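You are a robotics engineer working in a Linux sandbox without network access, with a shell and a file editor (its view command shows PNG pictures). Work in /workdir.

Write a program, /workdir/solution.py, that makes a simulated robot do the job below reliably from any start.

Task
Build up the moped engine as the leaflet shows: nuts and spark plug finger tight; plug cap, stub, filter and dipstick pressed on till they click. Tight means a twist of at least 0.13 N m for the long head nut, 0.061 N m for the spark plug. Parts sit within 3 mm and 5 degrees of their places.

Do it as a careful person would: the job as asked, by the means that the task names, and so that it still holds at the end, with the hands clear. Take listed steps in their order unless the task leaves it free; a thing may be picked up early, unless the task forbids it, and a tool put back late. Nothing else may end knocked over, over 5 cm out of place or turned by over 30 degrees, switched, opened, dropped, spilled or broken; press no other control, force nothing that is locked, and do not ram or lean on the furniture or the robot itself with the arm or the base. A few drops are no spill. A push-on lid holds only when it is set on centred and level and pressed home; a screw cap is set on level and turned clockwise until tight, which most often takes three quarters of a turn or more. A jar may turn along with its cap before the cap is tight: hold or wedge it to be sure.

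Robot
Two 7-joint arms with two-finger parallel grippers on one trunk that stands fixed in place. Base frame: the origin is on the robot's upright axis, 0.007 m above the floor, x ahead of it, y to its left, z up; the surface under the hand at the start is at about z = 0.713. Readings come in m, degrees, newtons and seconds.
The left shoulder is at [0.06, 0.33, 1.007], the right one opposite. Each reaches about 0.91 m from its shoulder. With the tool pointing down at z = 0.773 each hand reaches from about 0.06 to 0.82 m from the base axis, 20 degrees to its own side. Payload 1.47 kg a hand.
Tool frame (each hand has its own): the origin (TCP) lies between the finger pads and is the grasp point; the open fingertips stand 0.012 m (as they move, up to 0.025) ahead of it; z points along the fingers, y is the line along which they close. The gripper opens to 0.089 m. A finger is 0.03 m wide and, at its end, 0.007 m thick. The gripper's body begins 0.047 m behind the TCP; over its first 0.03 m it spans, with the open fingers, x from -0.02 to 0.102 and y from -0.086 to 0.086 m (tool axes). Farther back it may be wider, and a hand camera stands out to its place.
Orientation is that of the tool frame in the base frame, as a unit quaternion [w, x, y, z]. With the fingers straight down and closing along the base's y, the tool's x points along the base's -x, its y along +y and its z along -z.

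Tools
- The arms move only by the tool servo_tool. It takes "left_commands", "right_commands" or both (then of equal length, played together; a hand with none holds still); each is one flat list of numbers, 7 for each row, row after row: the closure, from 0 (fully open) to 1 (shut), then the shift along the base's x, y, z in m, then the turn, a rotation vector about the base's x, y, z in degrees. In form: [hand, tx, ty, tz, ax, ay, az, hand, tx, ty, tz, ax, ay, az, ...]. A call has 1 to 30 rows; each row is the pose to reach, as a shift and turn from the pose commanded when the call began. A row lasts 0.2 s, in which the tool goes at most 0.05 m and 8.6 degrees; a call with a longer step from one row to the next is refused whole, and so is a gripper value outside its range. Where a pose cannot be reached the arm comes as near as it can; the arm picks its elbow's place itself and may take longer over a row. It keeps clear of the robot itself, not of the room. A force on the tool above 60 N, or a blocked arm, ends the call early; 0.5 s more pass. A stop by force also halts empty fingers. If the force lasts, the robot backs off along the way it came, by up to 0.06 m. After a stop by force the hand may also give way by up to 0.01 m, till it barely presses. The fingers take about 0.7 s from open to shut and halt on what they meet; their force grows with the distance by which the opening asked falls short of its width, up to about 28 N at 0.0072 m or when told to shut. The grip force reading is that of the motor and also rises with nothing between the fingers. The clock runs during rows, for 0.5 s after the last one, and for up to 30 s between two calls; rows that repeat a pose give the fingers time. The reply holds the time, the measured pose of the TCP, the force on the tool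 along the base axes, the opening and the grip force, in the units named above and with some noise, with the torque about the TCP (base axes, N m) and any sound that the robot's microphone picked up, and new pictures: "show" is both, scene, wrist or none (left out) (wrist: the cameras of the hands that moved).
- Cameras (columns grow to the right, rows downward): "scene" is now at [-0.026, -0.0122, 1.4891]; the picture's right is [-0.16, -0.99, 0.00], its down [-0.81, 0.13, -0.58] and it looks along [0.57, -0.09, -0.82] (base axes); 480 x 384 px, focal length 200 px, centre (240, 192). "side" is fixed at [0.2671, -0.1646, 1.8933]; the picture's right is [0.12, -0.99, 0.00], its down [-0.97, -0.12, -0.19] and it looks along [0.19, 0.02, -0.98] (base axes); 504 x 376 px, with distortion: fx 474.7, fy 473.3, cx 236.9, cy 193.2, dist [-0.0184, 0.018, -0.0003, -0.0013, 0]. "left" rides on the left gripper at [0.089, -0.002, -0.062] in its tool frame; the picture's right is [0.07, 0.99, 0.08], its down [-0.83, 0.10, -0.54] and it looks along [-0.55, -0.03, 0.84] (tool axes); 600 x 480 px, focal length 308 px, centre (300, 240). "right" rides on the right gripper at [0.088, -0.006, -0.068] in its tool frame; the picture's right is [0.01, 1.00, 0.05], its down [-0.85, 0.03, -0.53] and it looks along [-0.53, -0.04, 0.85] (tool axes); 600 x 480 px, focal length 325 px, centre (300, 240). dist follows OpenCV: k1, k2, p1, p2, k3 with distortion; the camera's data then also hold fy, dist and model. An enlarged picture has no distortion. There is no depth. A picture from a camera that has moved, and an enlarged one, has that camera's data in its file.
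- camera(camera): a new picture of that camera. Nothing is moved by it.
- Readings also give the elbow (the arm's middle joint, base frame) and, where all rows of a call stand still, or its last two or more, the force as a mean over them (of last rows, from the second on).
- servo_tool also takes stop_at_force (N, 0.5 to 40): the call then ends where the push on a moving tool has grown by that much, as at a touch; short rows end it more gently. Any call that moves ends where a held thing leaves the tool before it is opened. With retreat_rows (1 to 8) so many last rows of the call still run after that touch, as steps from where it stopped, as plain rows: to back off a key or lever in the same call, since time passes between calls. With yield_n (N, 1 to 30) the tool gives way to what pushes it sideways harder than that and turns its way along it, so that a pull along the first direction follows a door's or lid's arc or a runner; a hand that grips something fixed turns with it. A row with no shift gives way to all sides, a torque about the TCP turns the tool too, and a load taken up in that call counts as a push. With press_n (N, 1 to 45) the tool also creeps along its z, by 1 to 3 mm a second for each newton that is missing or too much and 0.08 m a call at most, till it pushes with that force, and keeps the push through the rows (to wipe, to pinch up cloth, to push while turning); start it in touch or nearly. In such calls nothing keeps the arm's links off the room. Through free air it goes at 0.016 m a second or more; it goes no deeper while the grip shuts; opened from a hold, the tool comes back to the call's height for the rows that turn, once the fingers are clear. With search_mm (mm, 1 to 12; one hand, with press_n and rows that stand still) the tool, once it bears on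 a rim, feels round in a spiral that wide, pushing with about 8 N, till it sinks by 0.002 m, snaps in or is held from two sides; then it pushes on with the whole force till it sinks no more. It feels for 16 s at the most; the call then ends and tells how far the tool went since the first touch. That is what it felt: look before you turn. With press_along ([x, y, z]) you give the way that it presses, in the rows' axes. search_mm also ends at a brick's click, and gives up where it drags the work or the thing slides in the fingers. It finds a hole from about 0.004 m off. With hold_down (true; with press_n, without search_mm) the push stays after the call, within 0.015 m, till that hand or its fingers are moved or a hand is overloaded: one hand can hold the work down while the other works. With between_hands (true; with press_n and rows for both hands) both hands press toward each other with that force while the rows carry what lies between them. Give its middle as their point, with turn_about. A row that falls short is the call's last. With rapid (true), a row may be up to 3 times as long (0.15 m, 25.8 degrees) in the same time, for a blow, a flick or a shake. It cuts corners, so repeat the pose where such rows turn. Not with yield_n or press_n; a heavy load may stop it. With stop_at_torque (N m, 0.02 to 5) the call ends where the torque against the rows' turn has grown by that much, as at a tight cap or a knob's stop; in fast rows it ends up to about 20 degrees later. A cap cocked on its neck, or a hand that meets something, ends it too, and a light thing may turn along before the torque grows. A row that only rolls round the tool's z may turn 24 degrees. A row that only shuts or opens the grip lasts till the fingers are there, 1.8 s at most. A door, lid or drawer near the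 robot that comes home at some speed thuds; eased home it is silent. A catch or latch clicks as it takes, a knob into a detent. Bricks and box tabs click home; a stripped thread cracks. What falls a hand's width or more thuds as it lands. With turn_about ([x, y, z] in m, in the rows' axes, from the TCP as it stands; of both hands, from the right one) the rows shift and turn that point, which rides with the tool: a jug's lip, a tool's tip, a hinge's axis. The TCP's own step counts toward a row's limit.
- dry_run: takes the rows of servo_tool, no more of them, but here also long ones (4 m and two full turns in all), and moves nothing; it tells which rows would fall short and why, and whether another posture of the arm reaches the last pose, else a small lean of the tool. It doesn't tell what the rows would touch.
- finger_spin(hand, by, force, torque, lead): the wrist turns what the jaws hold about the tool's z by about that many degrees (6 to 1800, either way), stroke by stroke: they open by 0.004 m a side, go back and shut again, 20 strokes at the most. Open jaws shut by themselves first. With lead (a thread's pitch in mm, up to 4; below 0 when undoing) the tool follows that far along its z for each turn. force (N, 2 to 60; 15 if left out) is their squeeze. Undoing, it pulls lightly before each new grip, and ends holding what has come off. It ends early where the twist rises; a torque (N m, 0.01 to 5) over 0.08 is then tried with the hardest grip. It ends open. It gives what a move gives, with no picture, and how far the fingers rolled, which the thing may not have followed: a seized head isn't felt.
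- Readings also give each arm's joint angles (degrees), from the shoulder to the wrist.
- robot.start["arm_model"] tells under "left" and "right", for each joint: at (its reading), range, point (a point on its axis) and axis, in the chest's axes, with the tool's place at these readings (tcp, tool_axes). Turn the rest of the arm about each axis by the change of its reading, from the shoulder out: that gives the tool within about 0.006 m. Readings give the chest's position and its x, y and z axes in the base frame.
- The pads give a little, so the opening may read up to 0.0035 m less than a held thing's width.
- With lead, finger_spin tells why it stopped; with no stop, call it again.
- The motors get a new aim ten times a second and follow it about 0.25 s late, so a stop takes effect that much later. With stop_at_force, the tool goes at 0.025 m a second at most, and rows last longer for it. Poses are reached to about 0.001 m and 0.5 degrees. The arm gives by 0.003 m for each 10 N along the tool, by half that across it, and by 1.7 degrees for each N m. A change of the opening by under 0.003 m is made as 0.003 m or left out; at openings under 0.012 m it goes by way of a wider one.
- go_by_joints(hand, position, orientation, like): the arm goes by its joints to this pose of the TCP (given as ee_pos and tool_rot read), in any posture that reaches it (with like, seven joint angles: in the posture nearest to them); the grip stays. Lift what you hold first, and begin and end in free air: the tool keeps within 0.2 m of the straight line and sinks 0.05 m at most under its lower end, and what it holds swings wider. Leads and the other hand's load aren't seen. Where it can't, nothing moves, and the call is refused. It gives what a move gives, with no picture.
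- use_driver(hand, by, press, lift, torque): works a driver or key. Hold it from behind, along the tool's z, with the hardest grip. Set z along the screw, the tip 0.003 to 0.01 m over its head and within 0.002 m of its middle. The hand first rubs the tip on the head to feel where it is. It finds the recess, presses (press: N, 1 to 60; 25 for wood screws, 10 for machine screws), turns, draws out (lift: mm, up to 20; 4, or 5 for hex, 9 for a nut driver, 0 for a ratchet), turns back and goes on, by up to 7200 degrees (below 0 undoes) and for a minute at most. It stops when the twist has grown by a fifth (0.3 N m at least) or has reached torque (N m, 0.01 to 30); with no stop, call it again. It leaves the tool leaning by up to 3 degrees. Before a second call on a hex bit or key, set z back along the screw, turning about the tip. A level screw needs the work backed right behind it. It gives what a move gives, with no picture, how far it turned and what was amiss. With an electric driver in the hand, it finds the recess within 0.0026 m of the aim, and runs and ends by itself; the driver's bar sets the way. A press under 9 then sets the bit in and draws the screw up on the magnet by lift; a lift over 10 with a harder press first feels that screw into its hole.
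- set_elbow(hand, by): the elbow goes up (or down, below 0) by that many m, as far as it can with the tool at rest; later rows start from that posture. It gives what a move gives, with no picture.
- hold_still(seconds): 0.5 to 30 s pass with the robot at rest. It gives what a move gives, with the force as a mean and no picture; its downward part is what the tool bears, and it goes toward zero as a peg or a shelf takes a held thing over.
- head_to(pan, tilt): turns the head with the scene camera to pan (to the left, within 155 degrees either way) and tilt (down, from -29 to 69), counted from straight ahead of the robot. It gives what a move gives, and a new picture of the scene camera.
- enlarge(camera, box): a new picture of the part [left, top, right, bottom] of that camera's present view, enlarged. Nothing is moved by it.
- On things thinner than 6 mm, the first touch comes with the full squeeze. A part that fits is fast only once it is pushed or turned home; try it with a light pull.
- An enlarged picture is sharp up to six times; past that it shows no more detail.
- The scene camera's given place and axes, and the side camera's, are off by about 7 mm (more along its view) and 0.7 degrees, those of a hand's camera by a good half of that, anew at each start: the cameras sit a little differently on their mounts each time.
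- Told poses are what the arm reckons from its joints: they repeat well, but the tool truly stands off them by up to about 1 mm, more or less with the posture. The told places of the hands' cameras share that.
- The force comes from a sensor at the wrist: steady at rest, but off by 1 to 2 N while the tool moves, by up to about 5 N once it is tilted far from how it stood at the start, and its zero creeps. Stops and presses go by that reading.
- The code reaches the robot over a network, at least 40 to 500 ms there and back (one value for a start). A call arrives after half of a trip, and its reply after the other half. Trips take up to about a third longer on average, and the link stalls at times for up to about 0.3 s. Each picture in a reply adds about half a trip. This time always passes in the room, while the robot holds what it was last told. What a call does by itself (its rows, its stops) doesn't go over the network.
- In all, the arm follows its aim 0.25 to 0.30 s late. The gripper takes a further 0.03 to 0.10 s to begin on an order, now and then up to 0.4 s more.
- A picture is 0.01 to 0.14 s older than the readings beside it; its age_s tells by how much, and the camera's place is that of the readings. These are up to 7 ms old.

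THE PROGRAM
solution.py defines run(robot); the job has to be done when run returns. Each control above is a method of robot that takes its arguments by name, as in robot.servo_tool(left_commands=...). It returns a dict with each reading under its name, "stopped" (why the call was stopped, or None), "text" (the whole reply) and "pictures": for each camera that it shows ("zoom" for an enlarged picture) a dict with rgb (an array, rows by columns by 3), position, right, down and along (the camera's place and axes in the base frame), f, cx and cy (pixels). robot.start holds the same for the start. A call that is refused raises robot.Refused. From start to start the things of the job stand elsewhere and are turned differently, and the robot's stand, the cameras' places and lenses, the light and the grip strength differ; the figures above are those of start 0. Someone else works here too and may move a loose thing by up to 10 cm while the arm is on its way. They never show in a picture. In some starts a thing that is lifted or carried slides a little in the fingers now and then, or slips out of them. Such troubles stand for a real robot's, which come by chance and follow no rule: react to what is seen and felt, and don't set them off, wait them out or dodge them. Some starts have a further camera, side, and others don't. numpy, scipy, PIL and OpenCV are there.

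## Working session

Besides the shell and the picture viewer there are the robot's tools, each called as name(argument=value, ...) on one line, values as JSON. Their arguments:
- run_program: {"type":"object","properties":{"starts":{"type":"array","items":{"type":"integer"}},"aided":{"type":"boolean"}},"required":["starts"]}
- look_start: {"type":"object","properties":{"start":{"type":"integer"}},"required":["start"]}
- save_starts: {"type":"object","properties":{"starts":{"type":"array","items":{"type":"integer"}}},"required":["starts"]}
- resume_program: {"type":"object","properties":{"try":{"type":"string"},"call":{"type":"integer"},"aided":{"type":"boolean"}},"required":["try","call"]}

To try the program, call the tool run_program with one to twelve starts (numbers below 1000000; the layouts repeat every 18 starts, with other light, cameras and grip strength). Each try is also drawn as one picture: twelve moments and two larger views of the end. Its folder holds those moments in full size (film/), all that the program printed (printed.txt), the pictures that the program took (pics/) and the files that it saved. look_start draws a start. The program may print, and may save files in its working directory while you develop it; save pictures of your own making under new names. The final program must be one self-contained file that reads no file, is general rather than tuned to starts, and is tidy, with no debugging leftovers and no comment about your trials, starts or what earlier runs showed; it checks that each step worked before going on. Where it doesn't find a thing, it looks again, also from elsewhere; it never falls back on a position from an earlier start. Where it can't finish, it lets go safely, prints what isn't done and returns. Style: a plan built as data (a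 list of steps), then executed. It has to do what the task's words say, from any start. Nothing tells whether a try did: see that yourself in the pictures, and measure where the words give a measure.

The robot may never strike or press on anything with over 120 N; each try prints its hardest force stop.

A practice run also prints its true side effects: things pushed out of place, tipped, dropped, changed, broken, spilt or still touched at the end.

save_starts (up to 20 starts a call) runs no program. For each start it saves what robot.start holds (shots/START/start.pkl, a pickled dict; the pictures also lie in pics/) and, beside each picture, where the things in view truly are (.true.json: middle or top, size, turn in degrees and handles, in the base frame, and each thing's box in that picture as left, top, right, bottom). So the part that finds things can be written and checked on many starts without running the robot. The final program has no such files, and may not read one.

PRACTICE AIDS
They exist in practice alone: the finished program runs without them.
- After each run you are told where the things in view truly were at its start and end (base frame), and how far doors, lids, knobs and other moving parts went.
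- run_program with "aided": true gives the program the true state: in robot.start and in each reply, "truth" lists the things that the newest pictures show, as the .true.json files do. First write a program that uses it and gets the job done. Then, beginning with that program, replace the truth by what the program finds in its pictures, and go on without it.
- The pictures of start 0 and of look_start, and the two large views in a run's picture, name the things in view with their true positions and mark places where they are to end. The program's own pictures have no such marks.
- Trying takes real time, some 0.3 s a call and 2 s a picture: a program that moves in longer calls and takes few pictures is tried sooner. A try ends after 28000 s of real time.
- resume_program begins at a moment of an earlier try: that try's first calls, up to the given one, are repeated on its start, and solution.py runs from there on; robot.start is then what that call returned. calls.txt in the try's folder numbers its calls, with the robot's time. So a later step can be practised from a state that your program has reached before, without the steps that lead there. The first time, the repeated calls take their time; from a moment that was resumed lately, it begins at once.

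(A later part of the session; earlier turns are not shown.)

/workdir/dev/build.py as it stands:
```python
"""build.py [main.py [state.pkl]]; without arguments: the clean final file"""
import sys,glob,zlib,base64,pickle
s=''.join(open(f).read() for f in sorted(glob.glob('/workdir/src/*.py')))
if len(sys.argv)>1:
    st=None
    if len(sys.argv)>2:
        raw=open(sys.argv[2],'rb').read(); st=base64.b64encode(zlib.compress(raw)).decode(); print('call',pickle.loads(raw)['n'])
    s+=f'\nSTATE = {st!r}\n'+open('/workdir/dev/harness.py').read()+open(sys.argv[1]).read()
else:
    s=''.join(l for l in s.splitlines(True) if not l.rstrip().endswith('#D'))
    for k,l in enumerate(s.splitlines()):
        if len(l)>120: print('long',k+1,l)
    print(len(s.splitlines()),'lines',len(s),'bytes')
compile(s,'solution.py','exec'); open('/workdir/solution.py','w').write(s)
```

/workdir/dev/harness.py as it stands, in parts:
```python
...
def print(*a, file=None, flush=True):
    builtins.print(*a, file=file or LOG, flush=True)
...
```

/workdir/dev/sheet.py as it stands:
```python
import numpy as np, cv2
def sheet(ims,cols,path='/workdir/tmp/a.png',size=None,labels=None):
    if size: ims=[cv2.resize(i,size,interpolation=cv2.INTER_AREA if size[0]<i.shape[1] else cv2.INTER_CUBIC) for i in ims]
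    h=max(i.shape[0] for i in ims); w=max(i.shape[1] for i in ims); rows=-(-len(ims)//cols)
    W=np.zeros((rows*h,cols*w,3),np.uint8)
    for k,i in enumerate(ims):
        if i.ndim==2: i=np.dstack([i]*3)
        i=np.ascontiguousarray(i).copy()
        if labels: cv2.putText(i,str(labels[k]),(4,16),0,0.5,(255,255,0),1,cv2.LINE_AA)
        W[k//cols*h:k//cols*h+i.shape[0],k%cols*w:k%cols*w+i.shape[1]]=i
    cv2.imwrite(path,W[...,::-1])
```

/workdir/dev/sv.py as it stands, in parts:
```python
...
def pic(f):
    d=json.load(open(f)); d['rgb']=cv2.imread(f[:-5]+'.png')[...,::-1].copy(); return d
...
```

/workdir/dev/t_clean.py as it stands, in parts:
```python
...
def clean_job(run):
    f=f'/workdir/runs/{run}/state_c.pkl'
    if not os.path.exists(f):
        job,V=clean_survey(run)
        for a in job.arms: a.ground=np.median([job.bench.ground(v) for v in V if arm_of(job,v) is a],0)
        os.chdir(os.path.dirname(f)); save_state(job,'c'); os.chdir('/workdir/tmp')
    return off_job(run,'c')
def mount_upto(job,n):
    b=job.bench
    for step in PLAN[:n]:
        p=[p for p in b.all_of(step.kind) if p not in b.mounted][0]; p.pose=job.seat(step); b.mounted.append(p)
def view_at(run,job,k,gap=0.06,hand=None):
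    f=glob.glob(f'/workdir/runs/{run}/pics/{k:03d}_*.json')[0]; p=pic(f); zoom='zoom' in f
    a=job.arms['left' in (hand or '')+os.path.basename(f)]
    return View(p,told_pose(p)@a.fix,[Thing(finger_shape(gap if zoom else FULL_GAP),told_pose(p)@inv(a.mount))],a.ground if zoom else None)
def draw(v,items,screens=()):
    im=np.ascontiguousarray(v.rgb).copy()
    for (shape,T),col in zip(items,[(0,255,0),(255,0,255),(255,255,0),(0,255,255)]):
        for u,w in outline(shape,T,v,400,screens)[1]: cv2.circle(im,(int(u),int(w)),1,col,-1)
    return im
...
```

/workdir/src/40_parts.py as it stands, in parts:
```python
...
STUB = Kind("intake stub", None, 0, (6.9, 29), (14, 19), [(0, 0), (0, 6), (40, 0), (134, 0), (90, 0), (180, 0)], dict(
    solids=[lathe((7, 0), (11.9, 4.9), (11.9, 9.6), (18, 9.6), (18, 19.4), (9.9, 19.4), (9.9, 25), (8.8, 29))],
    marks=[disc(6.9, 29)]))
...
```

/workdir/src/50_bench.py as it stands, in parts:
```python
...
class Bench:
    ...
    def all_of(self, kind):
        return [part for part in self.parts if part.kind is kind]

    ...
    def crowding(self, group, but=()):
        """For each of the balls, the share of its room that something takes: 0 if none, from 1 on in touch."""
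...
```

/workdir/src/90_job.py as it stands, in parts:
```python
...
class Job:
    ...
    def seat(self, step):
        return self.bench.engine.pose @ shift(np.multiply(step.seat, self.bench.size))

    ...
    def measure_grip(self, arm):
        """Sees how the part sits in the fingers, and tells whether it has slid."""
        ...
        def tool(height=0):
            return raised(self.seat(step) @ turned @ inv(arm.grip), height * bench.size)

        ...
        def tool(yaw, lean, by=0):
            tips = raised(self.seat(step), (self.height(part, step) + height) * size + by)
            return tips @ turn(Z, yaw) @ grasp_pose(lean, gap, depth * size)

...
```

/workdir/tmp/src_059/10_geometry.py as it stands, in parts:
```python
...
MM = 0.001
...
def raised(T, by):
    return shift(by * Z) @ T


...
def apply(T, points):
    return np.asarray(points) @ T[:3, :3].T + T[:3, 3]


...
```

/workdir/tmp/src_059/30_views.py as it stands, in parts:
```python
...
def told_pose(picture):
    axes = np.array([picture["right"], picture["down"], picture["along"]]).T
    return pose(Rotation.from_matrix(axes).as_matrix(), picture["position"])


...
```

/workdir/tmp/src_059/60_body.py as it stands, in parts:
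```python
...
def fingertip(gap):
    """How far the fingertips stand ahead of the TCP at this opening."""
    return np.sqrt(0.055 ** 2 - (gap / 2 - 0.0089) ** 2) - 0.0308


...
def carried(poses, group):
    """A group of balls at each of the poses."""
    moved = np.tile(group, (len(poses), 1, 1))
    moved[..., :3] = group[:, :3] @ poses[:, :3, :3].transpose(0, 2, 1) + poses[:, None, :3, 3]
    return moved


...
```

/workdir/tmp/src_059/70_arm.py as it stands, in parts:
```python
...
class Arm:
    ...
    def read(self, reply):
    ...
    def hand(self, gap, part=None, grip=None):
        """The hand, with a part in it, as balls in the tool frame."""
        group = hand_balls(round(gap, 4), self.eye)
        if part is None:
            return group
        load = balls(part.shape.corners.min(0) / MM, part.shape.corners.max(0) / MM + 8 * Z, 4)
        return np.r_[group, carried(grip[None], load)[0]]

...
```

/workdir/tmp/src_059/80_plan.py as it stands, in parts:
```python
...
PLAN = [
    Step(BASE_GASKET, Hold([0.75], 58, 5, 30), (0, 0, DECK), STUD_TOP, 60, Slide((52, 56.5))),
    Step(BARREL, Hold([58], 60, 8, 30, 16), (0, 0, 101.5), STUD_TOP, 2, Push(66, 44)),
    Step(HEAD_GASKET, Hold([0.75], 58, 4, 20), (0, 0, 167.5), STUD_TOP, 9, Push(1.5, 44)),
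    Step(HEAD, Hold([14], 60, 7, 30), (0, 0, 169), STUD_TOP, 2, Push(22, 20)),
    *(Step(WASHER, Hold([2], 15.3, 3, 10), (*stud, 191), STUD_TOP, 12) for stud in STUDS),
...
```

View /workdir/tmp/a.png

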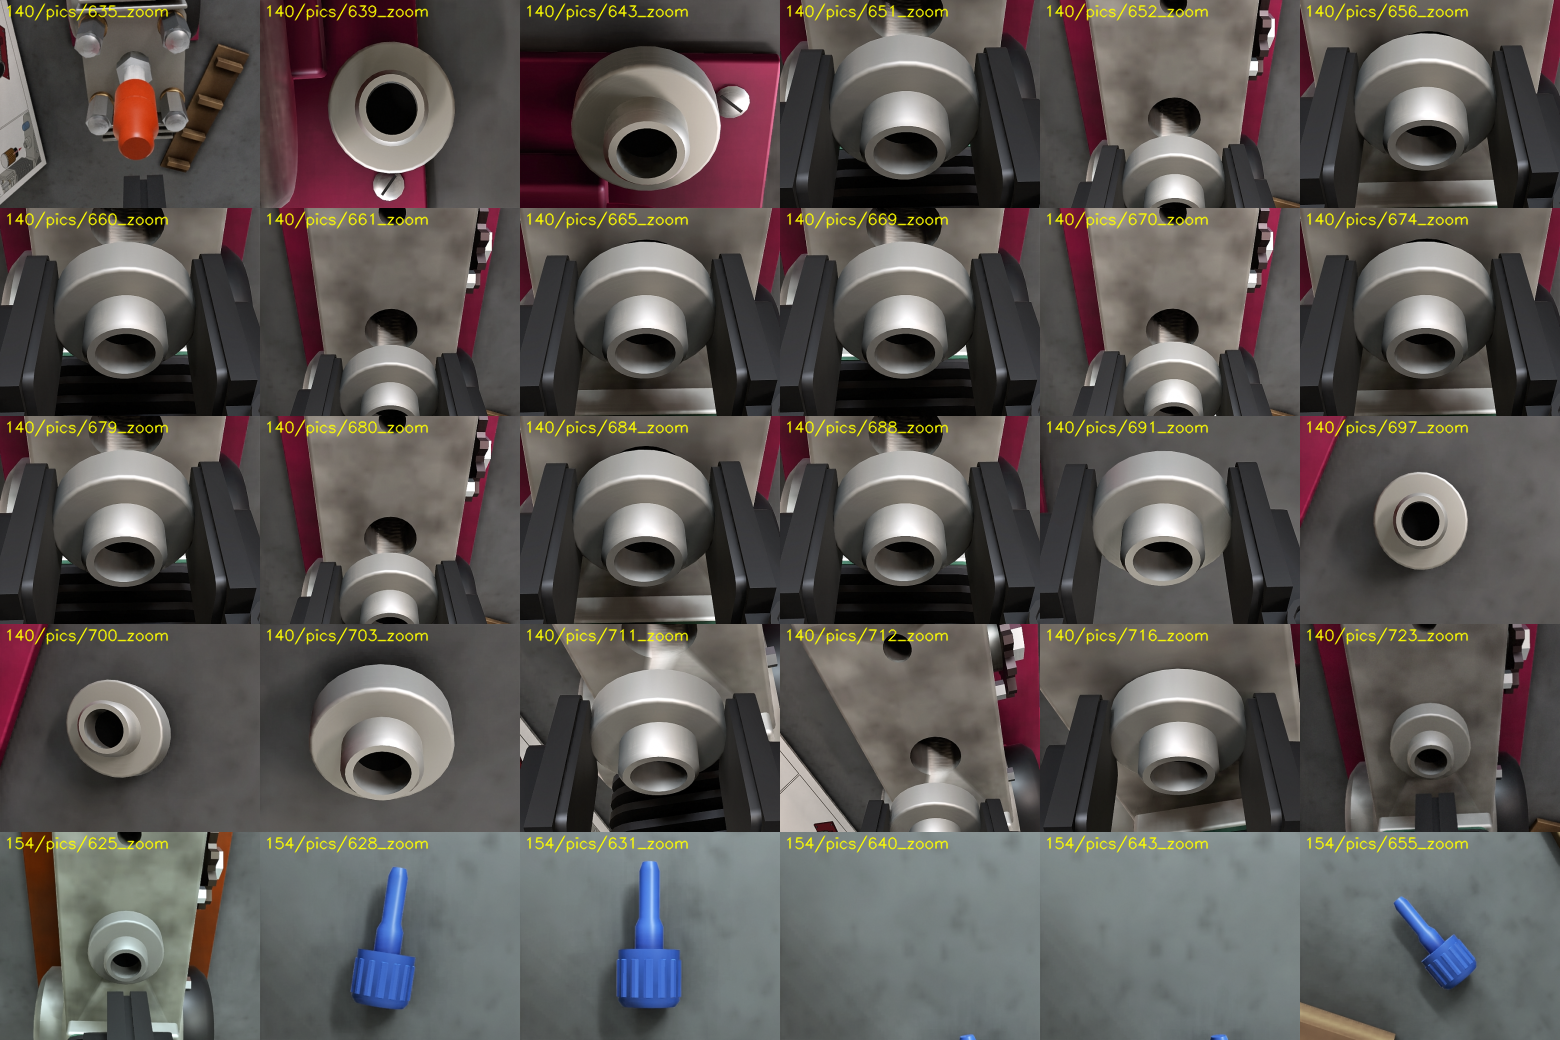

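```bash
cd /workdir && sed -n 649,668p runs/060_start140/calls.txt; sed -n 709,720p runs/060_start140/calls.txt; export OMP_NUM_THREADS=1; cat > dev/t_140.py <<'E'
exec(open('/workdir/dev/t_clean.py').read())
run='060_start140'; job=clean_job(run); b=job.bench; mount_upto(job,14)
step=PLAN[14]; seat=job.seat(step)
for k in (651,656,665,674,684,711,716):
    p=pic(glob.glob(f'/workdir/runs/{run}/pics/{k}_*.json')[0])
    for a in job.arms:
        T=told_pose(p)@inv(a.mount); L=inv(seat)@T
        H=carried(T[None],a.hand(0.036)); c=b.crowding(H,b.all_of(STUB))[0]; i=c.argmax()
        print(k,a.name,(L[:3,3]/MM).round(1),L[:3,2].round(2),L[:3,0].round(2),round(c.max(),2),(apply(inv(b.engine.pose),H[0,i,:3])/MM).round(),(a.hand(0.036)[i]/MM).round())
E
python dev/t_140.py; cat src/60_body.py | sed -n 1,70p
```

```text
649 2069.8 s servo_tool
650 2071.3 s go_by_joints
651 2073.0 s go_by_joints
652 2073.4 s enlarge
653 2074.1 s enlarge
654 2076.1 s servo_tool
655 2077.8 s servo_tool
656 2080.1 s servo_tool
657 2080.6 s enlarge
658 2082.3 s servo_tool
659 2084.8 s servo_tool
660 2088.6 s go_by_joints
661 2091.7 s go_by_joints
662 2093.3 s go_by_joints
663 2094.4 s servo_tool
664 2094.8 s enlarge
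665 2097.9 s servo_tool
666 2100.1 s servo_tool
667 2102.9 s servo_tool
668 2105.7 s servo_tool
709 2192.8 s servo_tool
710 2195.5 s servo_tool
711 2198.2 s servo_tool
712 2200.9 s servo_tool
713 2203.5 s servo_tool
714 2203.8 s enlarge
715 2208.0 s go_by_joints
716 2209.8 s servo_tool
717 2210.2 s enlarge
718 2213.5 s servo_tool
719 2216.1 s go_by_joints
720 2216.5 s enlarge
651 right [ 1.5 -0.2 72.2] [-0. -0. -1.] [ 1. -0. -0.] 0.0 [ 75. -20. 137.] [-13.  20.  16.   2.   4.]
651 left [ -5.1 -10.1  71.3] [ 0.   -0.03 -1.  ] [1.   0.07 0.  ] 0.0 [ 70. -31. 136.] [-13.  20.  16.   2.   4.]
656 right [-1.7  0.2 41.1] [ 0.01  0.01 -1.  ] [1.   0.   0.01] 0.89 [ 58.  -9. 211.] [-26.   9. -89.  12.  12.]
656 left [-8.2 -9.8 40. ] [ 0.01 -0.02 -1.  ] [1.   0.08 0.01] 1.42 [ 49.  16. 209.] [-26. -26. -89.  12.  12.]
665 right [-1.5 -0.6 41.2] [ 0.01  0.01 -1.  ] [1.   0.01 0.01] 0.87 [ 58.   7. 211.] [-26.  -9. -89.  12.  12.]
665 left [ -7.9 -10.6  40.2] [ 0.01 -0.02 -1.  ] [1.   0.09 0.01] 1.41 [ 49.  14. 209.] [-26. -26. -89.  12.  12.]
674 right [-2.  -0.1 41.5] [ 0.01  0.   -1.  ] [1.   0.01 0.01] 0.92 [ 57.   8. 211.] [-26.  -9. -89.  12.  12.]
674 left [ -8.5 -10.1  40.5] [ 0.02 -0.02 -1.  ] [1.   0.09 0.02] 1.43 [ 38. -24. 218.] [-40.  13. -97.  12.  12.]
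684 right [-2.1  0.  41.4] [ 0.01  0.   -1.  ] [1.   0.01 0.01] 0.94 [ 57.   8. 211.] [-26.  -9. -89.  12.  12.]
684 left [ -8.6 -10.   40.4] [ 0.02 -0.03 -1.  ] [1.   0.09 0.02] 1.43 [ 37. -24. 218.] [-40.  13. -97.  12.  12.]
711 right [ 1.2 -0.5 73.4] [-0.17  0.05 -0.98] [ 0.95 -0.25 -0.18] 0.0 [ 67. -16. 140.] [-13.  20.  16.   2.   4.]
711 left [-7.8 -8.4 73.7] [-0.17  0.02 -0.98] [ 0.97 -0.18 -0.18] 0.0 [ 60. -25. 141.] [-13.  20.  16.   2.   4.]
716 right [ 1.5 -0.8 40.1] [-0.16  0.04 -0.99] [ 0.95 -0.25 -0.16] 0.0 [ 68. -16. 107.] [-13.  20.  16.   2.   4.]
716 left [-7.5 -8.7 40.2] [-0.16  0.01 -0.99] [ 0.97 -0.18 -0.16] 0.28 [ 63. -31. 214.] [-26.  26. -89.  12.  12.]
# ---------------------------------------------------------------- the robot's body

FULL_GAP = 88.7 * MM
HALF_FINGER, JAW_DEPTH = 15 * MM, 38 * MM


def fingertip(gap):
    """How far the fingertips stand ahead of the TCP at this opening."""
    return np.sqrt(0.055 ** 2 - (gap / 2 - 0.0089) ** 2) - 0.0308


def finger_boxes(gap):
    """Both fingers as boxes in the tool frame: low corner, high corner and the room that each should have (mm)."""
    g, t = gap / 2 / MM, fingertip(gap) / MM
    one = [((-15, g, t - 9), (15, g + 7, t), 4), ((-15, g, t - 42), (15, g + 13, t - 9), 5),
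           ((-15, g, t - 54), (15, g + 26, t - 42), 7), ((-10, g, -95), (10, 0.8 * g + 52, t - 54), 10)]
    return one + [((a[0], -b[1], a[2]), (b[0], -a[1], b[2]), room) for a, b, room in one]


PALM_BOXES = [((-20, -52, -90), (20, 52, -47), 10), ((-38, -55, -150), (38, 55, -77), 12),
              ((-52, -25, -125), (-25, 25, -85), 12)]


def balls(low, high, room, finest=12):
    """A box as balls along its surface: rows of centre, radius and the room that it should have (m)."""
    low, high = np.array(low, float), np.array(high, float)
    radius = min((high - low).min() / 2, finest)
    counts = np.ceil((high - low - 2 * radius) / (1.5 * radius + 2) - 1e-6).astype(int) + 1
    index = np.indices(counts).reshape(3, -1).T
    index = index[((index == 0) | (index == counts - 1)).any(1)]
    centres = low + radius + index / np.maximum(counts - 1, 1) * (high - low - 2 * radius)
    return np.c_[centres, np.tile((radius, room), (len(centres), 1))] * MM


@lru_cache
def hand_balls(gap, eye):
    stalk = np.c_[np.linspace((30 * MM, 0, -115 * MM), eye, 8), np.tile((8 * MM, 12 * MM), (8, 1))]
    return np.concatenate([*(balls(*box, finest=box[2] - 2) for box in finger_boxes(gap)),
                           *(balls(*box) for box in PALM_BOXES), stalk, [[*eye, 21 * MM, 12 * MM]]])


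@lru_cache
def finger_shape(gap):
    return Shape(bulk=[block(b[0] - a[0], b[1] - a[1], a[2], b[2], at=((a[0] + b[0]) / 2, (a[1] + b[1]) / 2))
                       for a, b, _ in finger_boxes(gap) + PALM_BOXES[:1]], size=MM)


def carried(poses, group):
    """A group of balls at each of the poses."""
    moved = np.tile(group, (len(poses), 1, 1))
    moved[..., :3] = group[:, :3] @ poses[:, :3, :3].transpose(0, 2, 1) + poses[:, None, :3, 3]
    return moved


class Chain:
    """An arm's kinematics, worked out for many sets of joint angles at once."""

    # Balls round the links: the joint that each is counted from, its offsets along joint axes, and its radius (mm).
    LINKS = [(0, {2: 80, 1: 60}, 60), (0, {2: 160, 1: 15}, 62), (0, {2: 230}, 58), (3, {}, 58), (3, {3: -65}, 58),
             (4, {4: -320, 3: -65}, 55), (4, {4: -260, 3: -40}, 55), (4, {4: -200, 3: -15}, 55),
             (4, {4: -140, 5: -20}, 55), (4, {4: -80, 5: -70}, 48), (4, {5: -65}, 55), (4, {}, 55),
             (6, {6: -90}, 52), (6, {6: -30}, 58)]

    # The elbow's angle at which the hand comes to the shoulder.
    FOLDED = 165

    def __init__(self, model, chest):
        self.at = np.array(model["at"])
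        self.low, self.high = np.array(model["range"]).T
        self.high[3] = min(self.high[3], self.FOLDED)
```

```bash
cd /workdir && export OMP_NUM_THREADS=1; cat > dev/t_140.py <<'E'
exec(open('/workdir/dev/t_clean.py').read())
run='060_start140'; job=clean_job(run); b=job.bench; mount_upto(job,14)
step=PLAN[14]; seat=job.seat(step); a=job.arms[0]; got=[]; note=lambda tag,part,fit,*a,**k: got.append(fit)
part=b.all_of(STUB)[0]; a.held=part; a.gap=36*b.size; ims=[]; L=[]
for k in (651,656,660,665,669,674,679,684,688):
    v=view_at(run,job,k,a.gap,'right'); a.tool=v.screens[0].pose
    if k==651: a.grip=inv(a.tool)@raised(seat,0.0722-fingertip(a.gap)-12*b.size)
    part.pose=P=a.tool@a.grip; a.look=lambda p:v
    s=job.measure_grip(a); print(k,s,round(got[-1].score,2),(a.grip[:3,3]/MM).round(1),round(part.tilt,1),((inv(seat)@part.pose)[:3,3]/MM).round(1))
    ims.append(draw(v,[(part.shape,part.pose)])); L.append(k)
sheet(ims,3,size=(500,400),labels=L)
E
python dev/t_140.py
```

```text
651 True 0.74 [ 1.7  0.2 31.7] 0.9 [ 3.2 -0.4 40.4]
656 False 0.78 [ 1.9  0.3 31.6] 0.3 [0.5 0.1 9.5]
660 False 0.76 [ 2.   0.3 31.5] 0.3 [ 0.3  0.1 35.7]
665 False 0.79 [ 1.9  0.3 31.5] 0.3 [ 0.7 -0.7  9.8]
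669 False 0.75 [ 1.9  0.3 31.5] 0.2 [ 1.1 -0.9 35. ]
674 False 0.79 [ 1.9  0.3 31.4] 0.1 [ 0.3 -0.3 10.1]
679 False 0.75 [ 1.9  0.3 31.4] 0.4 [ 0.2  0.2 35.4]
684 False 0.8 [ 2.   0.3 31.4] 0.3 [ 0.2 -0.2 10.1]
688 False 0.76 [ 1.9  0.3 31.3] 0.5 [ 1.  -0.2 35.4]
```

View /workdir/tmp/a.png

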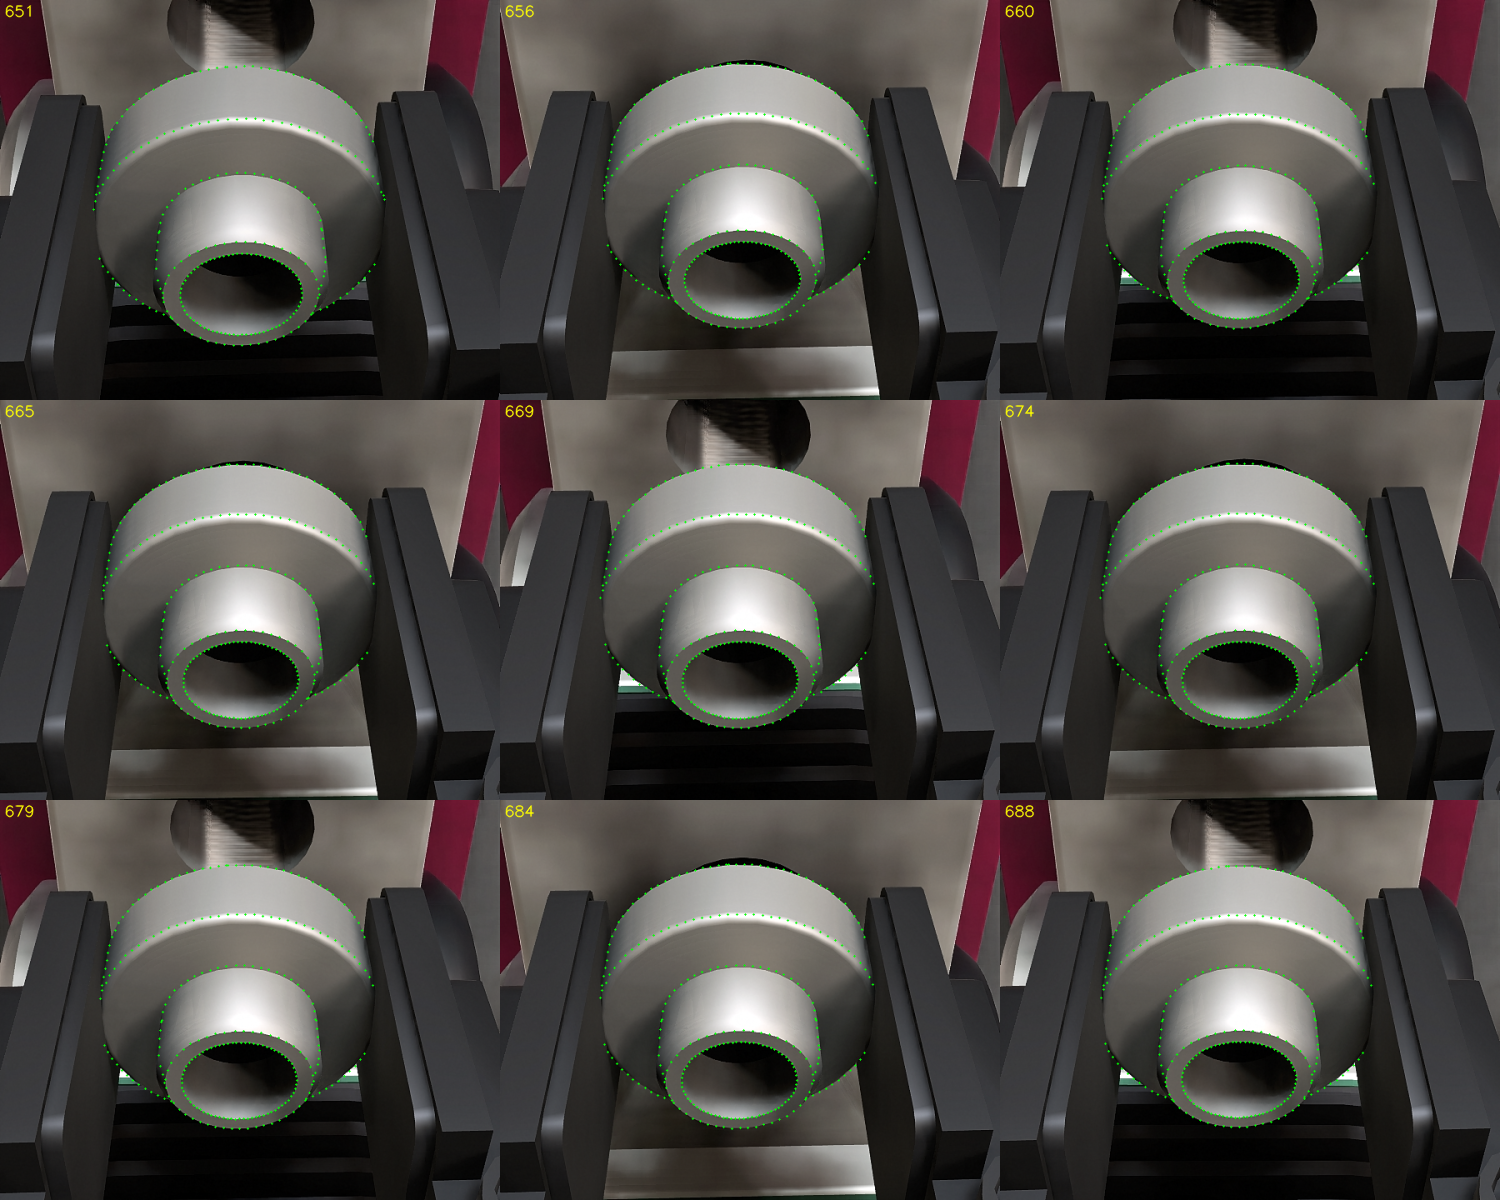

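```bash
cd /workdir && python dev/build.py && grep -c '#D' solution.py; cp solution.py tmp/clean_061.py; rm -rf tmp/src_061; cp -r src tmp/src_061; df -h /workdir | tail -1; free -m | head -2
```

```text
2119 lines 110409 bytes
0
/dev/vda        252G   25G   57G  31% /
               total        used        free      shared  buff/cache   available
Mem:            3984         426        3226          13         628        3558
```

run_program(starts=[145,146,147,148,149,150,152,153])

```text
start 145: the program ran to its end; ended at 2211 s after 738 calls; force stops 0; side effects: none; picture: runs/062_start145/film.png
truly, at the start (base frame, m): base gasket middle [0.307, 0.076, 0.733], turned 108.0 degrees; finned cylinder barrel middle [0.43, 0.151, 0.749], turned -53.0 degrees; copper head gasket middle [0.307, 0.188, 0.733], turned 70.0 degrees; cylinder head middle [0.513, 0.287, 0.732], turned 152.0 degrees; thick washer middle [0.271, -0.206, 0.734], turned -57.0 degrees; thick washer middle [0.275, -0.253, 0.734], turned 84.0 degrees; thick washer middle [0.278, -0.3, 0.734], turned -103.0 degrees; thick washer middle [0.282, -0.348, 0.734], turned -70.0 degrees; long head nut middle [0.561, -0.231, 0.722], turned 142.0 degrees; long head nut middle [0.314, -0.019, 0.722], turned 25.0 degrees; long head nut middle [0.605, -0.21, 0.722], turned 96.0 degrees; long head nut middle [0.537, -0.176, 0.722], turned -124.0 degrees; spark plug middle [0.572, -0.009, 0.724], turned 72.0 degrees; spark plug cap middle [0.55, 0.094, 0.726], turned -102.0 degrees; intake stub middle [0.244, -0.037, 0.73], turned 101.0 degrees; air filter middle [0.581, -0.101, 0.739], turned 18.0 degrees
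truly, at the end (base frame, m): base gasket middle [0.428, 0.034, 0.82], turned 91.0 degrees; finned cylinder barrel middle [0.428, 0.033, 0.855], turned -89.0 degrees; copper head gasket middle [0.429, 0.033, 0.89], turned 91.0 degrees; cylinder head middle [0.429, 0.033, 0.908], turned 91.0 degrees; thick washer middle [0.404, 0.008, 0.916], turned -44.0 degrees; thick washer middle [0.404, 0.058, 0.916], turned 103.0 degrees; thick washer middle [0.451, 0.009, 0.916], turned 69.0 degrees; thick washer middle [0.45, 0.058, 0.916], turned 161.0 degrees; long head nut middle [0.405, 0.008, 0.932], turned 141.0 degrees; long head nut middle [0.404, 0.058, 0.932], turned 144.0 degrees; long head nut middle [0.45, 0.059, 0.932], turned 124.0 degrees; long head nut middle [0.451, 0.009, 0.932], turned -76.0 degrees; spark plug middle [0.429, 0.033, 0.936], turned 113.0 degrees; spark plug cap middle [0.429, 0.033, 0.974], turned 40.0 degrees; intake stub middle [0.429, -0.056, 0.813], turned -23.0 degrees; air filter middle [0.429, -0.056, 0.843], turned 18.0 degrees
Setback: the fingers did not get the cylinder barrel.
The engine is built up.

start 146: the program ran to its end; ended at 2036 s after 700 calls; force stops 0; side effects: none; picture: runs/062_start146/film.png
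truly, at the start (base frame, m): base gasket middle [0.346, 0.353, 0.741], turned 95.0 degrees; finned cylinder barrel middle [0.322, 0.095, 0.758], turned 178.0 degrees; copper head gasket middle [0.321, 0.256, 0.741], turned 69.0 degrees; cylinder head middle [0.532, 0.339, 0.741], turned 13.0 degrees; thick washer middle [0.304, -0.113, 0.743], turned 89.0 degrees; thick washer middle [0.297, -0.159, 0.743], turned 83.0 degrees; thick washer middle [0.291, -0.204, 0.743], turned 65.0 degrees; thick washer middle [0.284, -0.251, 0.743], turned 107.0 degrees; long head nut middle [0.297, 0.005, 0.731], turned 103.0 degrees; long head nut middle [0.586, -0.325, 0.731], turned -122.0 degrees; long head nut middle [0.509, -0.122, 0.731], turned 58.0 degrees; long head nut middle [0.302, -0.347, 0.731], turned 58.0 degrees; spark plug middle [0.238, -0.111, 0.733], turned -16.0 degrees; spark plug cap middle [0.591, -0.071, 0.735], turned -176.0 degrees; intake stub middle [0.612, -0.26, 0.739], turned -129.0 degrees; air filter middle [0.637, 0.09, 0.748], turned -55.0 degrees
truly, at the end (base frame, m): base gasket middle [0.483, 0.118, 0.826], turned -96.0 degrees; finned cylinder barrel middle [0.482, 0.118, 0.86], turned -96.0 degrees; copper head gasket middle [0.483, 0.117, 0.895], turned 84.0 degrees; cylinder head middle [0.482, 0.117, 0.911], turned -96.0 degrees; thick washer middle [0.503, 0.091, 0.92], turned 106.0 degrees; thick washer middle [0.464, 0.144, 0.92], turned 97.0 degrees; thick washer middle [0.458, 0.096, 0.919], turned 114.0 degrees; thick washer middle [0.507, 0.139, 0.92], turned 152.0 degrees; long head nut middle [0.503, 0.091, 0.935], turned 157.0 degrees; long head nut middle [0.508, 0.14, 0.935], turned 0.0 degrees; long head nut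 middle [0.463, 0.144, 0.935], turned 8.0 degrees; long head nut middle [0.458, 0.096, 0.935], turned -6.0 degrees; spark plug middle [0.482, 0.117, 0.939], turned 32.0 degrees; spark plug cap middle [0.482, 0.117, 0.976], turned 71.0 degrees; intake stub middle [0.474, 0.031, 0.82], turned -150.0 degrees; air filter middle [0.474, 0.031, 0.849], turned -173.0 degrees
Setback: the fingers did not get the head nut.
The engine is built up.

start 147: the program ran to its end; ended at 2270 s after 782 calls; force stops 0; side effects: none; picture: runs/062_start147/film.png
truly, at the start (base frame, m): base gasket middle [0.287, 0.458, 0.73], turned 93.0 degrees; finned cylinder barrel middle [0.439, 0.485, 0.748], turned 66.0 degrees; copper head gasket middle [0.311, 0.35, 0.73], turned -78.0 degrees; cylinder head middle [0.55, 0.489, 0.731], turned -174.0 degrees; thick washer middle [0.354, -0.109, 0.733], turned 106.0 degrees; thick washer middle [0.358, -0.155, 0.733], turned -90.0 degrees; thick washer middle [0.365, -0.201, 0.733], turned -71.0 degrees; thick washer middle [0.369, -0.248, 0.733], turned 78.0 degrees; long head nut middle [0.599, 0.206, 0.721], turned 38.0 degrees; long head nut middle [0.744, -0.059, 0.721], turned 135.0 degrees; long head nut middle [0.34, 0.037, 0.721], turned -45.0 degrees; long head nut middle [0.296, 0.246, 0.721], turned -44.0 degrees; spark plug middle [0.259, -0.035, 0.723], turned -126.0 degrees; spark plug cap middle [0.523, -0.012, 0.725], turned -153.0 degrees; intake stub middle [0.629, -0.073, 0.729], turned 24.0 degrees; air filter middle [0.569, 0.077, 0.738], turned -65.0 degrees
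truly, at the end (base frame, m): base gasket middle [0.468, 0.226, 0.817], turned -89.0 degrees; finned cylinder barrel middle [0.468, 0.226, 0.851], turned 91.0 degrees; copper head gasket middle [0.468, 0.225, 0.885], turned 91.0 degrees; cylinder head middle [0.468, 0.225, 0.902], turned -89.0 degrees; thick washer middle [0.445, 0.2, 0.91], turned 154.0 degrees; thick washer middle [0.489, 0.25, 0.91], turned -40.0 degrees; thick washer middle [0.491, 0.201, 0.91], turned -50.0 degrees; thick washer middle [0.444, 0.248, 0.91], turned -44.0 degrees; long head nut middle [0.444, 0.249, 0.926], turned -121.0 degrees; long head nut middle [0.446, 0.2, 0.926], turned -177.0 degrees; long head nut middle [0.489, 0.251, 0.926], turned -164.0 degrees; long head nut middle [0.491, 0.202, 0.926], turned -52.0 degrees; spark plug middle [0.468, 0.225, 0.929], turned -94.0 degrees; spark plug cap middle [0.468, 0.225, 0.967], turned -89.0 degrees; intake stub middle [0.47, 0.138, 0.81], turned 44.0 degrees; air filter middle [0.47, 0.138, 0.839], turned -61.0 degrees
Setback: the right arm has no free way.
Setback: the fingers did not get the head nut.
Setback: the head nut is not tight.
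The engine is built up.

start 148: the program ran to its end; ended at 2793 s after 1237 calls; force stops 0; side effects: none; picture: runs/062_start148/film.png
truly, at the start (base frame, m): base gasket middle [0.452, -0.048, 0.735], turned 82.0 degrees; finned cylinder barrel middle [0.459, 0.064, 0.75], turned -119.0 degrees; copper head gasket middle [0.451, -0.157, 0.735], turned -81.0 degrees; cylinder head middle [0.648, 0.425, 0.734], turned -110.0 degrees; thick washer middle [0.445, 0.316, 0.736], turned 94.0 degrees; thick washer middle [0.436, 0.274, 0.736], turned 98.0 degrees; thick washer middle [0.427, 0.233, 0.736], turned -94.0 degrees; thick washer middle [0.42, 0.189, 0.736], turned 63.0 degrees; long head nut middle [0.728, -0.098, 0.725], turned -142.0 degrees; long head nut middle [0.525, -0.163, 0.725], turned -88.0 degrees; long head nut middle [0.667, -0.348, 0.725], turned 21.0 degrees; long head nut middle [0.745, -0.185, 0.725], turned -55.0 degrees; spark plug middle [0.461, -0.326, 0.727], turned 135.0 degrees; spark plug cap middle [0.586, -0.323, 0.729], turned -174.0 degrees; intake stub middle [0.666, -0.138, 0.733], turned 69.0 degrees; air filter middle [0.705, 0.111, 0.741], turned -93.0 degrees
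truly, at the end (base frame, m): base gasket middle [0.595, 0.103, 0.814], turned 96.0 degrees; finned cylinder barrel middle [0.594, 0.103, 0.845], turned -84.0 degrees; copper head gasket middle [0.595, 0.103, 0.877], turned -84.0 degrees; cylinder head middle [0.595, 0.103, 0.892], turned -84.0 degrees; thick washer middle [0.576, 0.079, 0.9], turned 138.0 degrees; long head nut middle [0.571, 0.124, 0.914], turned 86.0 degrees; long head nut middle [0.612, 0.128, 0.914], turned 72.0 degrees; long head nut middle [0.617, 0.083, 0.914], turned -26.0 degrees; long head nut middle [0.653, 0.05, 0.73], turned -44.0 degrees; spark plug middle [0.461, -0.326, 0.727], turned 135.0 degrees; spark plug cap middle [0.586, -0.323, 0.729], turned -174.0 degrees; intake stub middle [0.666, -0.138, 0.733], turned 69.0 degrees; air filter middle [0.705, 0.111, 0.741], turned -93.0 degrees; oil dipstick middle [0.524, -0.277, 0.729], turned -156.0 degrees
Setback: the base gasket slipped out.
Setback: the head nut slipped out.
Setback: no head nut is to be seen.
Setback: no head nut is to be seen.
Setback: no head nut is to be seen.
Setback: there is no room for a hand.
Setback: there is no room for a hand.
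Setback: there is no room for a hand.
Setback: there is no room for a hand.
Setback: there is no room for a hand.
Setback: there is no room for a hand.
Setback: there is no room for a hand.
Setback: there is no room for a hand.
Setback: no head nut is to be seen.
Setback: there is no room for a hand.
Setback: there is no room for a hand.
Setback: there is no room for a hand.
Stopped: there is no room for a hand. Not done: head nut, spark plug, plug cap, intake stub, dipstick, air filter.

start 149: the program ran to its end; ended at 2123 s after 710 calls; force stops 0; side effects: none; picture: runs/062_start149/film.png
truly, at the start (base frame, m): base gasket middle [0.325, 0.4, 0.734], turned -88.0 degrees; finned cylinder barrel middle [0.525, 0.297, 0.749], turned 117.0 degrees; copper head gasket middle [0.353, 0.303, 0.734], turned -76.0 degrees; cylinder head middle [0.55, 0.458, 0.733], turned -18.0 degrees; thick washer middle [0.38, -0.114, 0.734], turned 120.0 degrees; thick washer middle [0.379, -0.157, 0.734], turned -90.0 degrees; thick washer middle [0.378, -0.201, 0.734], turned -82.0 degrees; thick washer middle [0.377, -0.244, 0.734], turned 70.0 degrees; long head nut middle [0.329, 0.162, 0.724], turned -172.0 degrees; long head nut middle [0.318, -0.007, 0.724], turned -134.0 degrees; long head nut middle [0.43, -0.276, 0.724], turned 137.0 degrees; long head nut middle [0.313, -0.203, 0.724], turned 50.0 degrees; spark plug middle [0.364, 0.064, 0.725], turned -144.0 degrees; spark plug cap middle [0.464, -0.314, 0.727], turned -8.0 degrees; intake stub middle [0.559, -0.33, 0.731], turned -89.0 degrees; air filter middle [0.6, 0.04, 0.739], turned 58.0 degrees
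truly, at the end (base frame, m): base gasket middle [0.491, 0.166, 0.813], turned 94.0 degrees; finned cylinder barrel middle [0.49, 0.165, 0.845], turned 94.0 degrees; copper head gasket middle [0.49, 0.165, 0.876], turned -86.0 degrees; cylinder head middle [0.491, 0.165, 0.892], turned -86.0 degrees; thick washer middle [0.47, 0.142, 0.9], turned 179.0 degrees; thick washer middle [0.468, 0.186, 0.9], turned -63.0 degrees; thick washer middle [0.513, 0.143, 0.9], turned -26.0 degrees; thick washer middle [0.51, 0.189, 0.9], turned 131.0 degrees; long head nut middle [0.471, 0.141, 0.914], turned 159.0 degrees; long head nut middle [0.468, 0.187, 0.914], turned -2.0 degrees; long head nut middle [0.509, 0.189, 0.914], turned -9.0 degrees; long head nut middle [0.512, 0.144, 0.914], turned 132.0 degrees; spark plug middle [0.491, 0.165, 0.918], turned -45.0 degrees; spark plug cap middle [0.491, 0.165, 0.953], turned -72.0 degrees; intake stub middle [0.495, 0.084, 0.807], turned -127.0 degrees; air filter middle [0.495, 0.084, 0.834], turned -23.0 degrees
Setback: the cylinder barrel has been moved.
Setback: the spark plug slipped out.
The engine is built up.

start 150: the program ran to its end; ended at 1726 s after 625 calls; force stops 0; side effects: none; picture: runs/062_start150/film.png
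truly, at the start (base frame, m): base gasket middle [0.409, 0.309, 0.73], turned -71.0 degrees; finned cylinder barrel middle [0.361, 0.17, 0.748], turned 145.0 degrees; copper head gasket middle [0.386, 0.417, 0.73], turned 114.0 degrees; cylinder head middle [0.547, 0.326, 0.73], turned -109.0 degrees; thick washer middle [0.341, -0.02, 0.732], turned 70.0 degrees; thick washer middle [0.333, -0.065, 0.732], turned -117.0 degrees; thick washer middle [0.32, -0.11, 0.732], turned 63.0 degrees; thick washer middle [0.31, -0.157, 0.732], turned -105.0 degrees; long head nut middle [0.408, -0.158, 0.721], turned -26.0 degrees; long head nut middle [0.399, 0.016, 0.721], turned -127.0 degrees; long head nut middle [0.604, 0.037, 0.721], turned 3.0 degrees; long head nut middle [0.586, -0.059, 0.721], turned -63.0 degrees; spark plug middle [0.65, 0.121, 0.722], turned 84.0 degrees; spark plug cap middle [0.566, -0.351, 0.724], turned 99.0 degrees; intake stub middle [0.345, 0.055, 0.729], turned -118.0 degrees; air filter middle [0.674, -0.23, 0.737], turned -112.0 degrees
truly, at the end (base frame, m): base gasket middle [0.504, 0.127, 0.817], turned -92.0 degrees; finned cylinder barrel middle [0.503, 0.127, 0.852], turned 88.0 degrees; copper head gasket middle [0.504, 0.128, 0.886], turned 88.0 degrees; cylinder head middle [0.504, 0.128, 0.903], turned -92.0 degrees; thick washer middle [0.48, 0.104, 0.912], turned 136.0 degrees; thick washer middle [0.524, 0.102, 0.912], turned -70.0 degrees; thick washer middle [0.527, 0.152, 0.912], turned 119.0 degrees; thick washer middle [0.481, 0.154, 0.912], turned 123.0 degrees; long head nut middle [0.48, 0.104, 0.927], turned -28.0 degrees; long head nut middle [0.525, 0.103, 0.927], turned 99.0 degrees; long head nut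 middle [0.481, 0.153, 0.927], turned -41.0 degrees; long head nut middle [0.526, 0.152, 0.927], turned -60.0 degrees; spark plug middle [0.504, 0.128, 0.931], turned -179.0 degrees; spark plug cap middle [0.504, 0.128, 0.969], turned -76.0 degrees; intake stub middle [0.5, 0.04, 0.811], turned 91.0 degrees; air filter middle [0.5, 0.04, 0.84], turned -72.0 degrees
The engine is built up.

start 152: the program ran to its end; ended at 2025 s after 705 calls; force stops 0; side effects: none; picture: runs/062_start152/film.png
truly, at the start (base frame, m): base gasket middle [0.41, 0.363, 0.739], turned -96.0 degrees; finned cylinder barrel middle [0.523, 0.327, 0.756], turned 93.0 degrees; copper head gasket middle [0.414, 0.248, 0.739], turned 87.0 degrees; cylinder head middle [0.689, 0.413, 0.739], turned -91.0 degrees; thick washer middle [0.455, -0.105, 0.741], turned -122.0 degrees; thick washer middle [0.434, -0.148, 0.741], turned -111.0 degrees; thick washer middle [0.411, -0.188, 0.741], turned -119.0 degrees; thick washer middle [0.39, -0.231, 0.741], turned -129.0 degrees; long head nut middle [0.594, -0.147, 0.729], turned 135.0 degrees; long head nut middle [0.614, -0.208, 0.729], turned -72.0 degrees; long head nut middle [0.403, -0.031, 0.729], turned 80.0 degrees; long head nut middle [0.355, -0.168, 0.729], turned -156.0 degrees; spark plug middle [0.342, 0.185, 0.731], turned 35.0 degrees; spark plug cap middle [0.644, 0.037, 0.733], turned -31.0 degrees; intake stub middle [0.345, 0.048, 0.737], turned 53.0 degrees; air filter middle [0.605, -0.068, 0.746], turned -120.0 degrees
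truly, at the end (base frame, m): base gasket middle [0.536, 0.13, 0.826], turned -87.0 degrees; finned cylinder barrel middle [0.538, 0.131, 0.86], turned 92.0 degrees; copper head gasket middle [0.538, 0.131, 0.895], turned 92.0 degrees; cylinder head middle [0.537, 0.131, 0.912], turned -88.0 degrees; thick washer middle [0.56, 0.156, 0.92], turned -66.0 degrees; thick washer middle [0.516, 0.106, 0.92], turned -85.0 degrees; thick washer middle [0.56, 0.107, 0.92], turned -88.0 degrees; long head nut middle [0.559, 0.155, 0.936], turned 74.0 degrees; long head nut middle [0.561, 0.106, 0.936], turned -97.0 degrees; long head nut middle [0.515, 0.105, 0.936], turned 76.0 degrees; long head nut middle [0.514, 0.154, 0.936], turned 80.0 degrees; spark plug middle [0.537, 0.131, 0.94], turned 74.0 degrees; spark plug cap middle [0.537, 0.131, 0.978], turned 154.0 degrees; intake stub middle [0.54, 0.042, 0.819], turned 52.0 degrees; air filter middle [0.54, 0.042, 0.849], turned -115.0 degrees; oil dipstick middle [0.542, -0.013, 0.809], turned -72.0 degrees
Setback: the head nut has been moved.
The engine is built up.

start 153: the program ran to its end; ended at 1965 s after 714 calls; force stops 0; side effects: none; picture: runs/062_start153/film.png
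truly, at the start (base frame, m): base gasket middle [0.493, -0.323, 0.743], turned 100.0 degrees; finned cylinder barrel middle [0.472, 0.03, 0.758], turned -175.0 degrees; copper head gasket middle [0.467, -0.219, 0.743], turned -80.0 degrees; cylinder head middle [0.723, 0.374, 0.741], turned -146.0 degrees; thick washer middle [0.587, 0.368, 0.743], turned 53.0 degrees; thick washer middle [0.564, 0.326, 0.743], turned 40.0 degrees; thick washer middle [0.542, 0.285, 0.743], turned 63.0 degrees; thick washer middle [0.522, 0.245, 0.743], turned -114.0 degrees; long head nut middle [0.76, -0.297, 0.732], turned -63.0 degrees; long head nut middle [0.571, -0.408, 0.732], turned 64.0 degrees; long head nut middle [0.433, -0.454, 0.732], turned 154.0 degrees; long head nut middle [0.73, -0.485, 0.732], turned 46.0 degrees; spark plug middle [0.441, -0.129, 0.734], turned -9.0 degrees; spark plug cap middle [0.724, -0.363, 0.735], turned 16.0 degrees; intake stub middle [0.451, -0.05, 0.74], turned -164.0 degrees; air filter middle [0.655, -0.264, 0.748], turned 157.0 degrees
truly, at the end (base frame, m): base gasket middle [0.632, 0.007, 0.826], turned -96.0 degrees; finned cylinder barrel middle [0.632, 0.009, 0.859], turned -96.0 degrees; copper head gasket middle [0.632, 0.01, 0.893], turned -96.0 degrees; cylinder head middle [0.632, 0.01, 0.91], turned 84.0 degrees; long head nut middle [0.613, 0.035, 0.933], turned -164.0 degrees; long head nut middle [0.656, 0.03, 0.933], turned -125.0 degrees; long head nut middle [0.607, -0.013, 0.933], turned 70.0 degrees; long head nut middle [0.651, -0.018, 0.933], turned 75.0 degrees; spark plug middle [0.632, 0.01, 0.937], turned -43.0 degrees; spark plug cap middle [0.632, 0.01, 0.974], turned -93.0 degrees; intake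 stub middle [0.622, -0.077, 0.82], turned 82.0 degrees; air filter middle [0.622, -0.077, 0.848], turned -174.0 degrees; oil dipstick middle [0.616, -0.131, 0.81], turned -78.0 degrees
The engine is built up.
```

```bash
cd /workdir && ls runs/062_start148/pics/*.png | sed 's/.*\///' | sort -n | awk -F_ '$1>480' | tr '\n' ' ' | sed 's/_zoom.png//g; s/.png//g'
```

```text
481 484 487 490 493 496 500 504_right 507_right 509_right 511_right 513_right 515_right 517_right 519_right 524_left 527_left 529_left 531_left 533_left 535_left 538_left 540_left 544_right 546_right 548_right 550_right 552_right 554_right 556_right 558_right 564_left 567_left 569_left 571_left 573_left 575_left 577_left 579_left 583 586 590 597 599 605 608 612 624 625 629 636 645 648 651 654_left 657_left 660_left 664 667 670 673 678 681 686_right 689_right 691_right 693_right 695_right 697_right 699_right 701_right 706_left 709_left 711_left 713_left 715_left 717_left 719_left 721_left 726 729 732 735 739 742 745 748 751_right 754_right 757_right 760 763 767_right 770_right 772_right 774_right 776_right 778_right 780_right 786_left 789_left 791_left 793_left 795_left 797_left 799_left 801_left 805 808 811 814 819_right 822_right 824_right 826_right 828_right 830_right 832_right 834_right 839_left 841_left 843_left 845_left 847_left 849_left 851_left 853_left 857 860 863_left 866_left 869_left 872 875 879 883 887 891 896_right 899_right 901_right 903_right 905_right 907_right 909_right 911_right 916_left 919_left 921_left 923_left 925_left 927_left 929_left 931_left 936 939 944 947 952 955 960 963 968_right 970_right 972_right 974_right 976_right 978_right 980_right 982_right 987_left 989_left 991_left 993_left 995_left 997_left 999_left 1001_left 1006 1009 1012 1015 1019_right 1023_left 1026_left 1030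 1033 1038 1041 1045 1048 1051_right 1053_right 1055_right 1057_right 1059_right 1061_right 1063_right 1065_right 1071_left 1074_left 1076_left 1078_left 1080_left 1082_left 1084_left 1086_left 1091 1096 1101 1104 1109 1112 1117 1120 1126_right 1130_right 1132_right 1134_right 1136_right 1138_right 1140_right 1142_right 1146_left 1148_left 1150_left 1152_left 1154_left 1156_left 1158_left 1160_left 1164_left 1167_left 1170_left 1174 1177 1181 1186 1190 1193 1198_right 1201_right 1203_right 1205_right 1207_right 1209_right 1211_right 1216_left 1220_left 1222_left 1224_left 1226_left 1228_left 1230_left 1232_left 1236 1240 1244 1247 1251 1255 1258_left 1262_right 1265_right 1270 1275 1280 1285 1292 1297 
```

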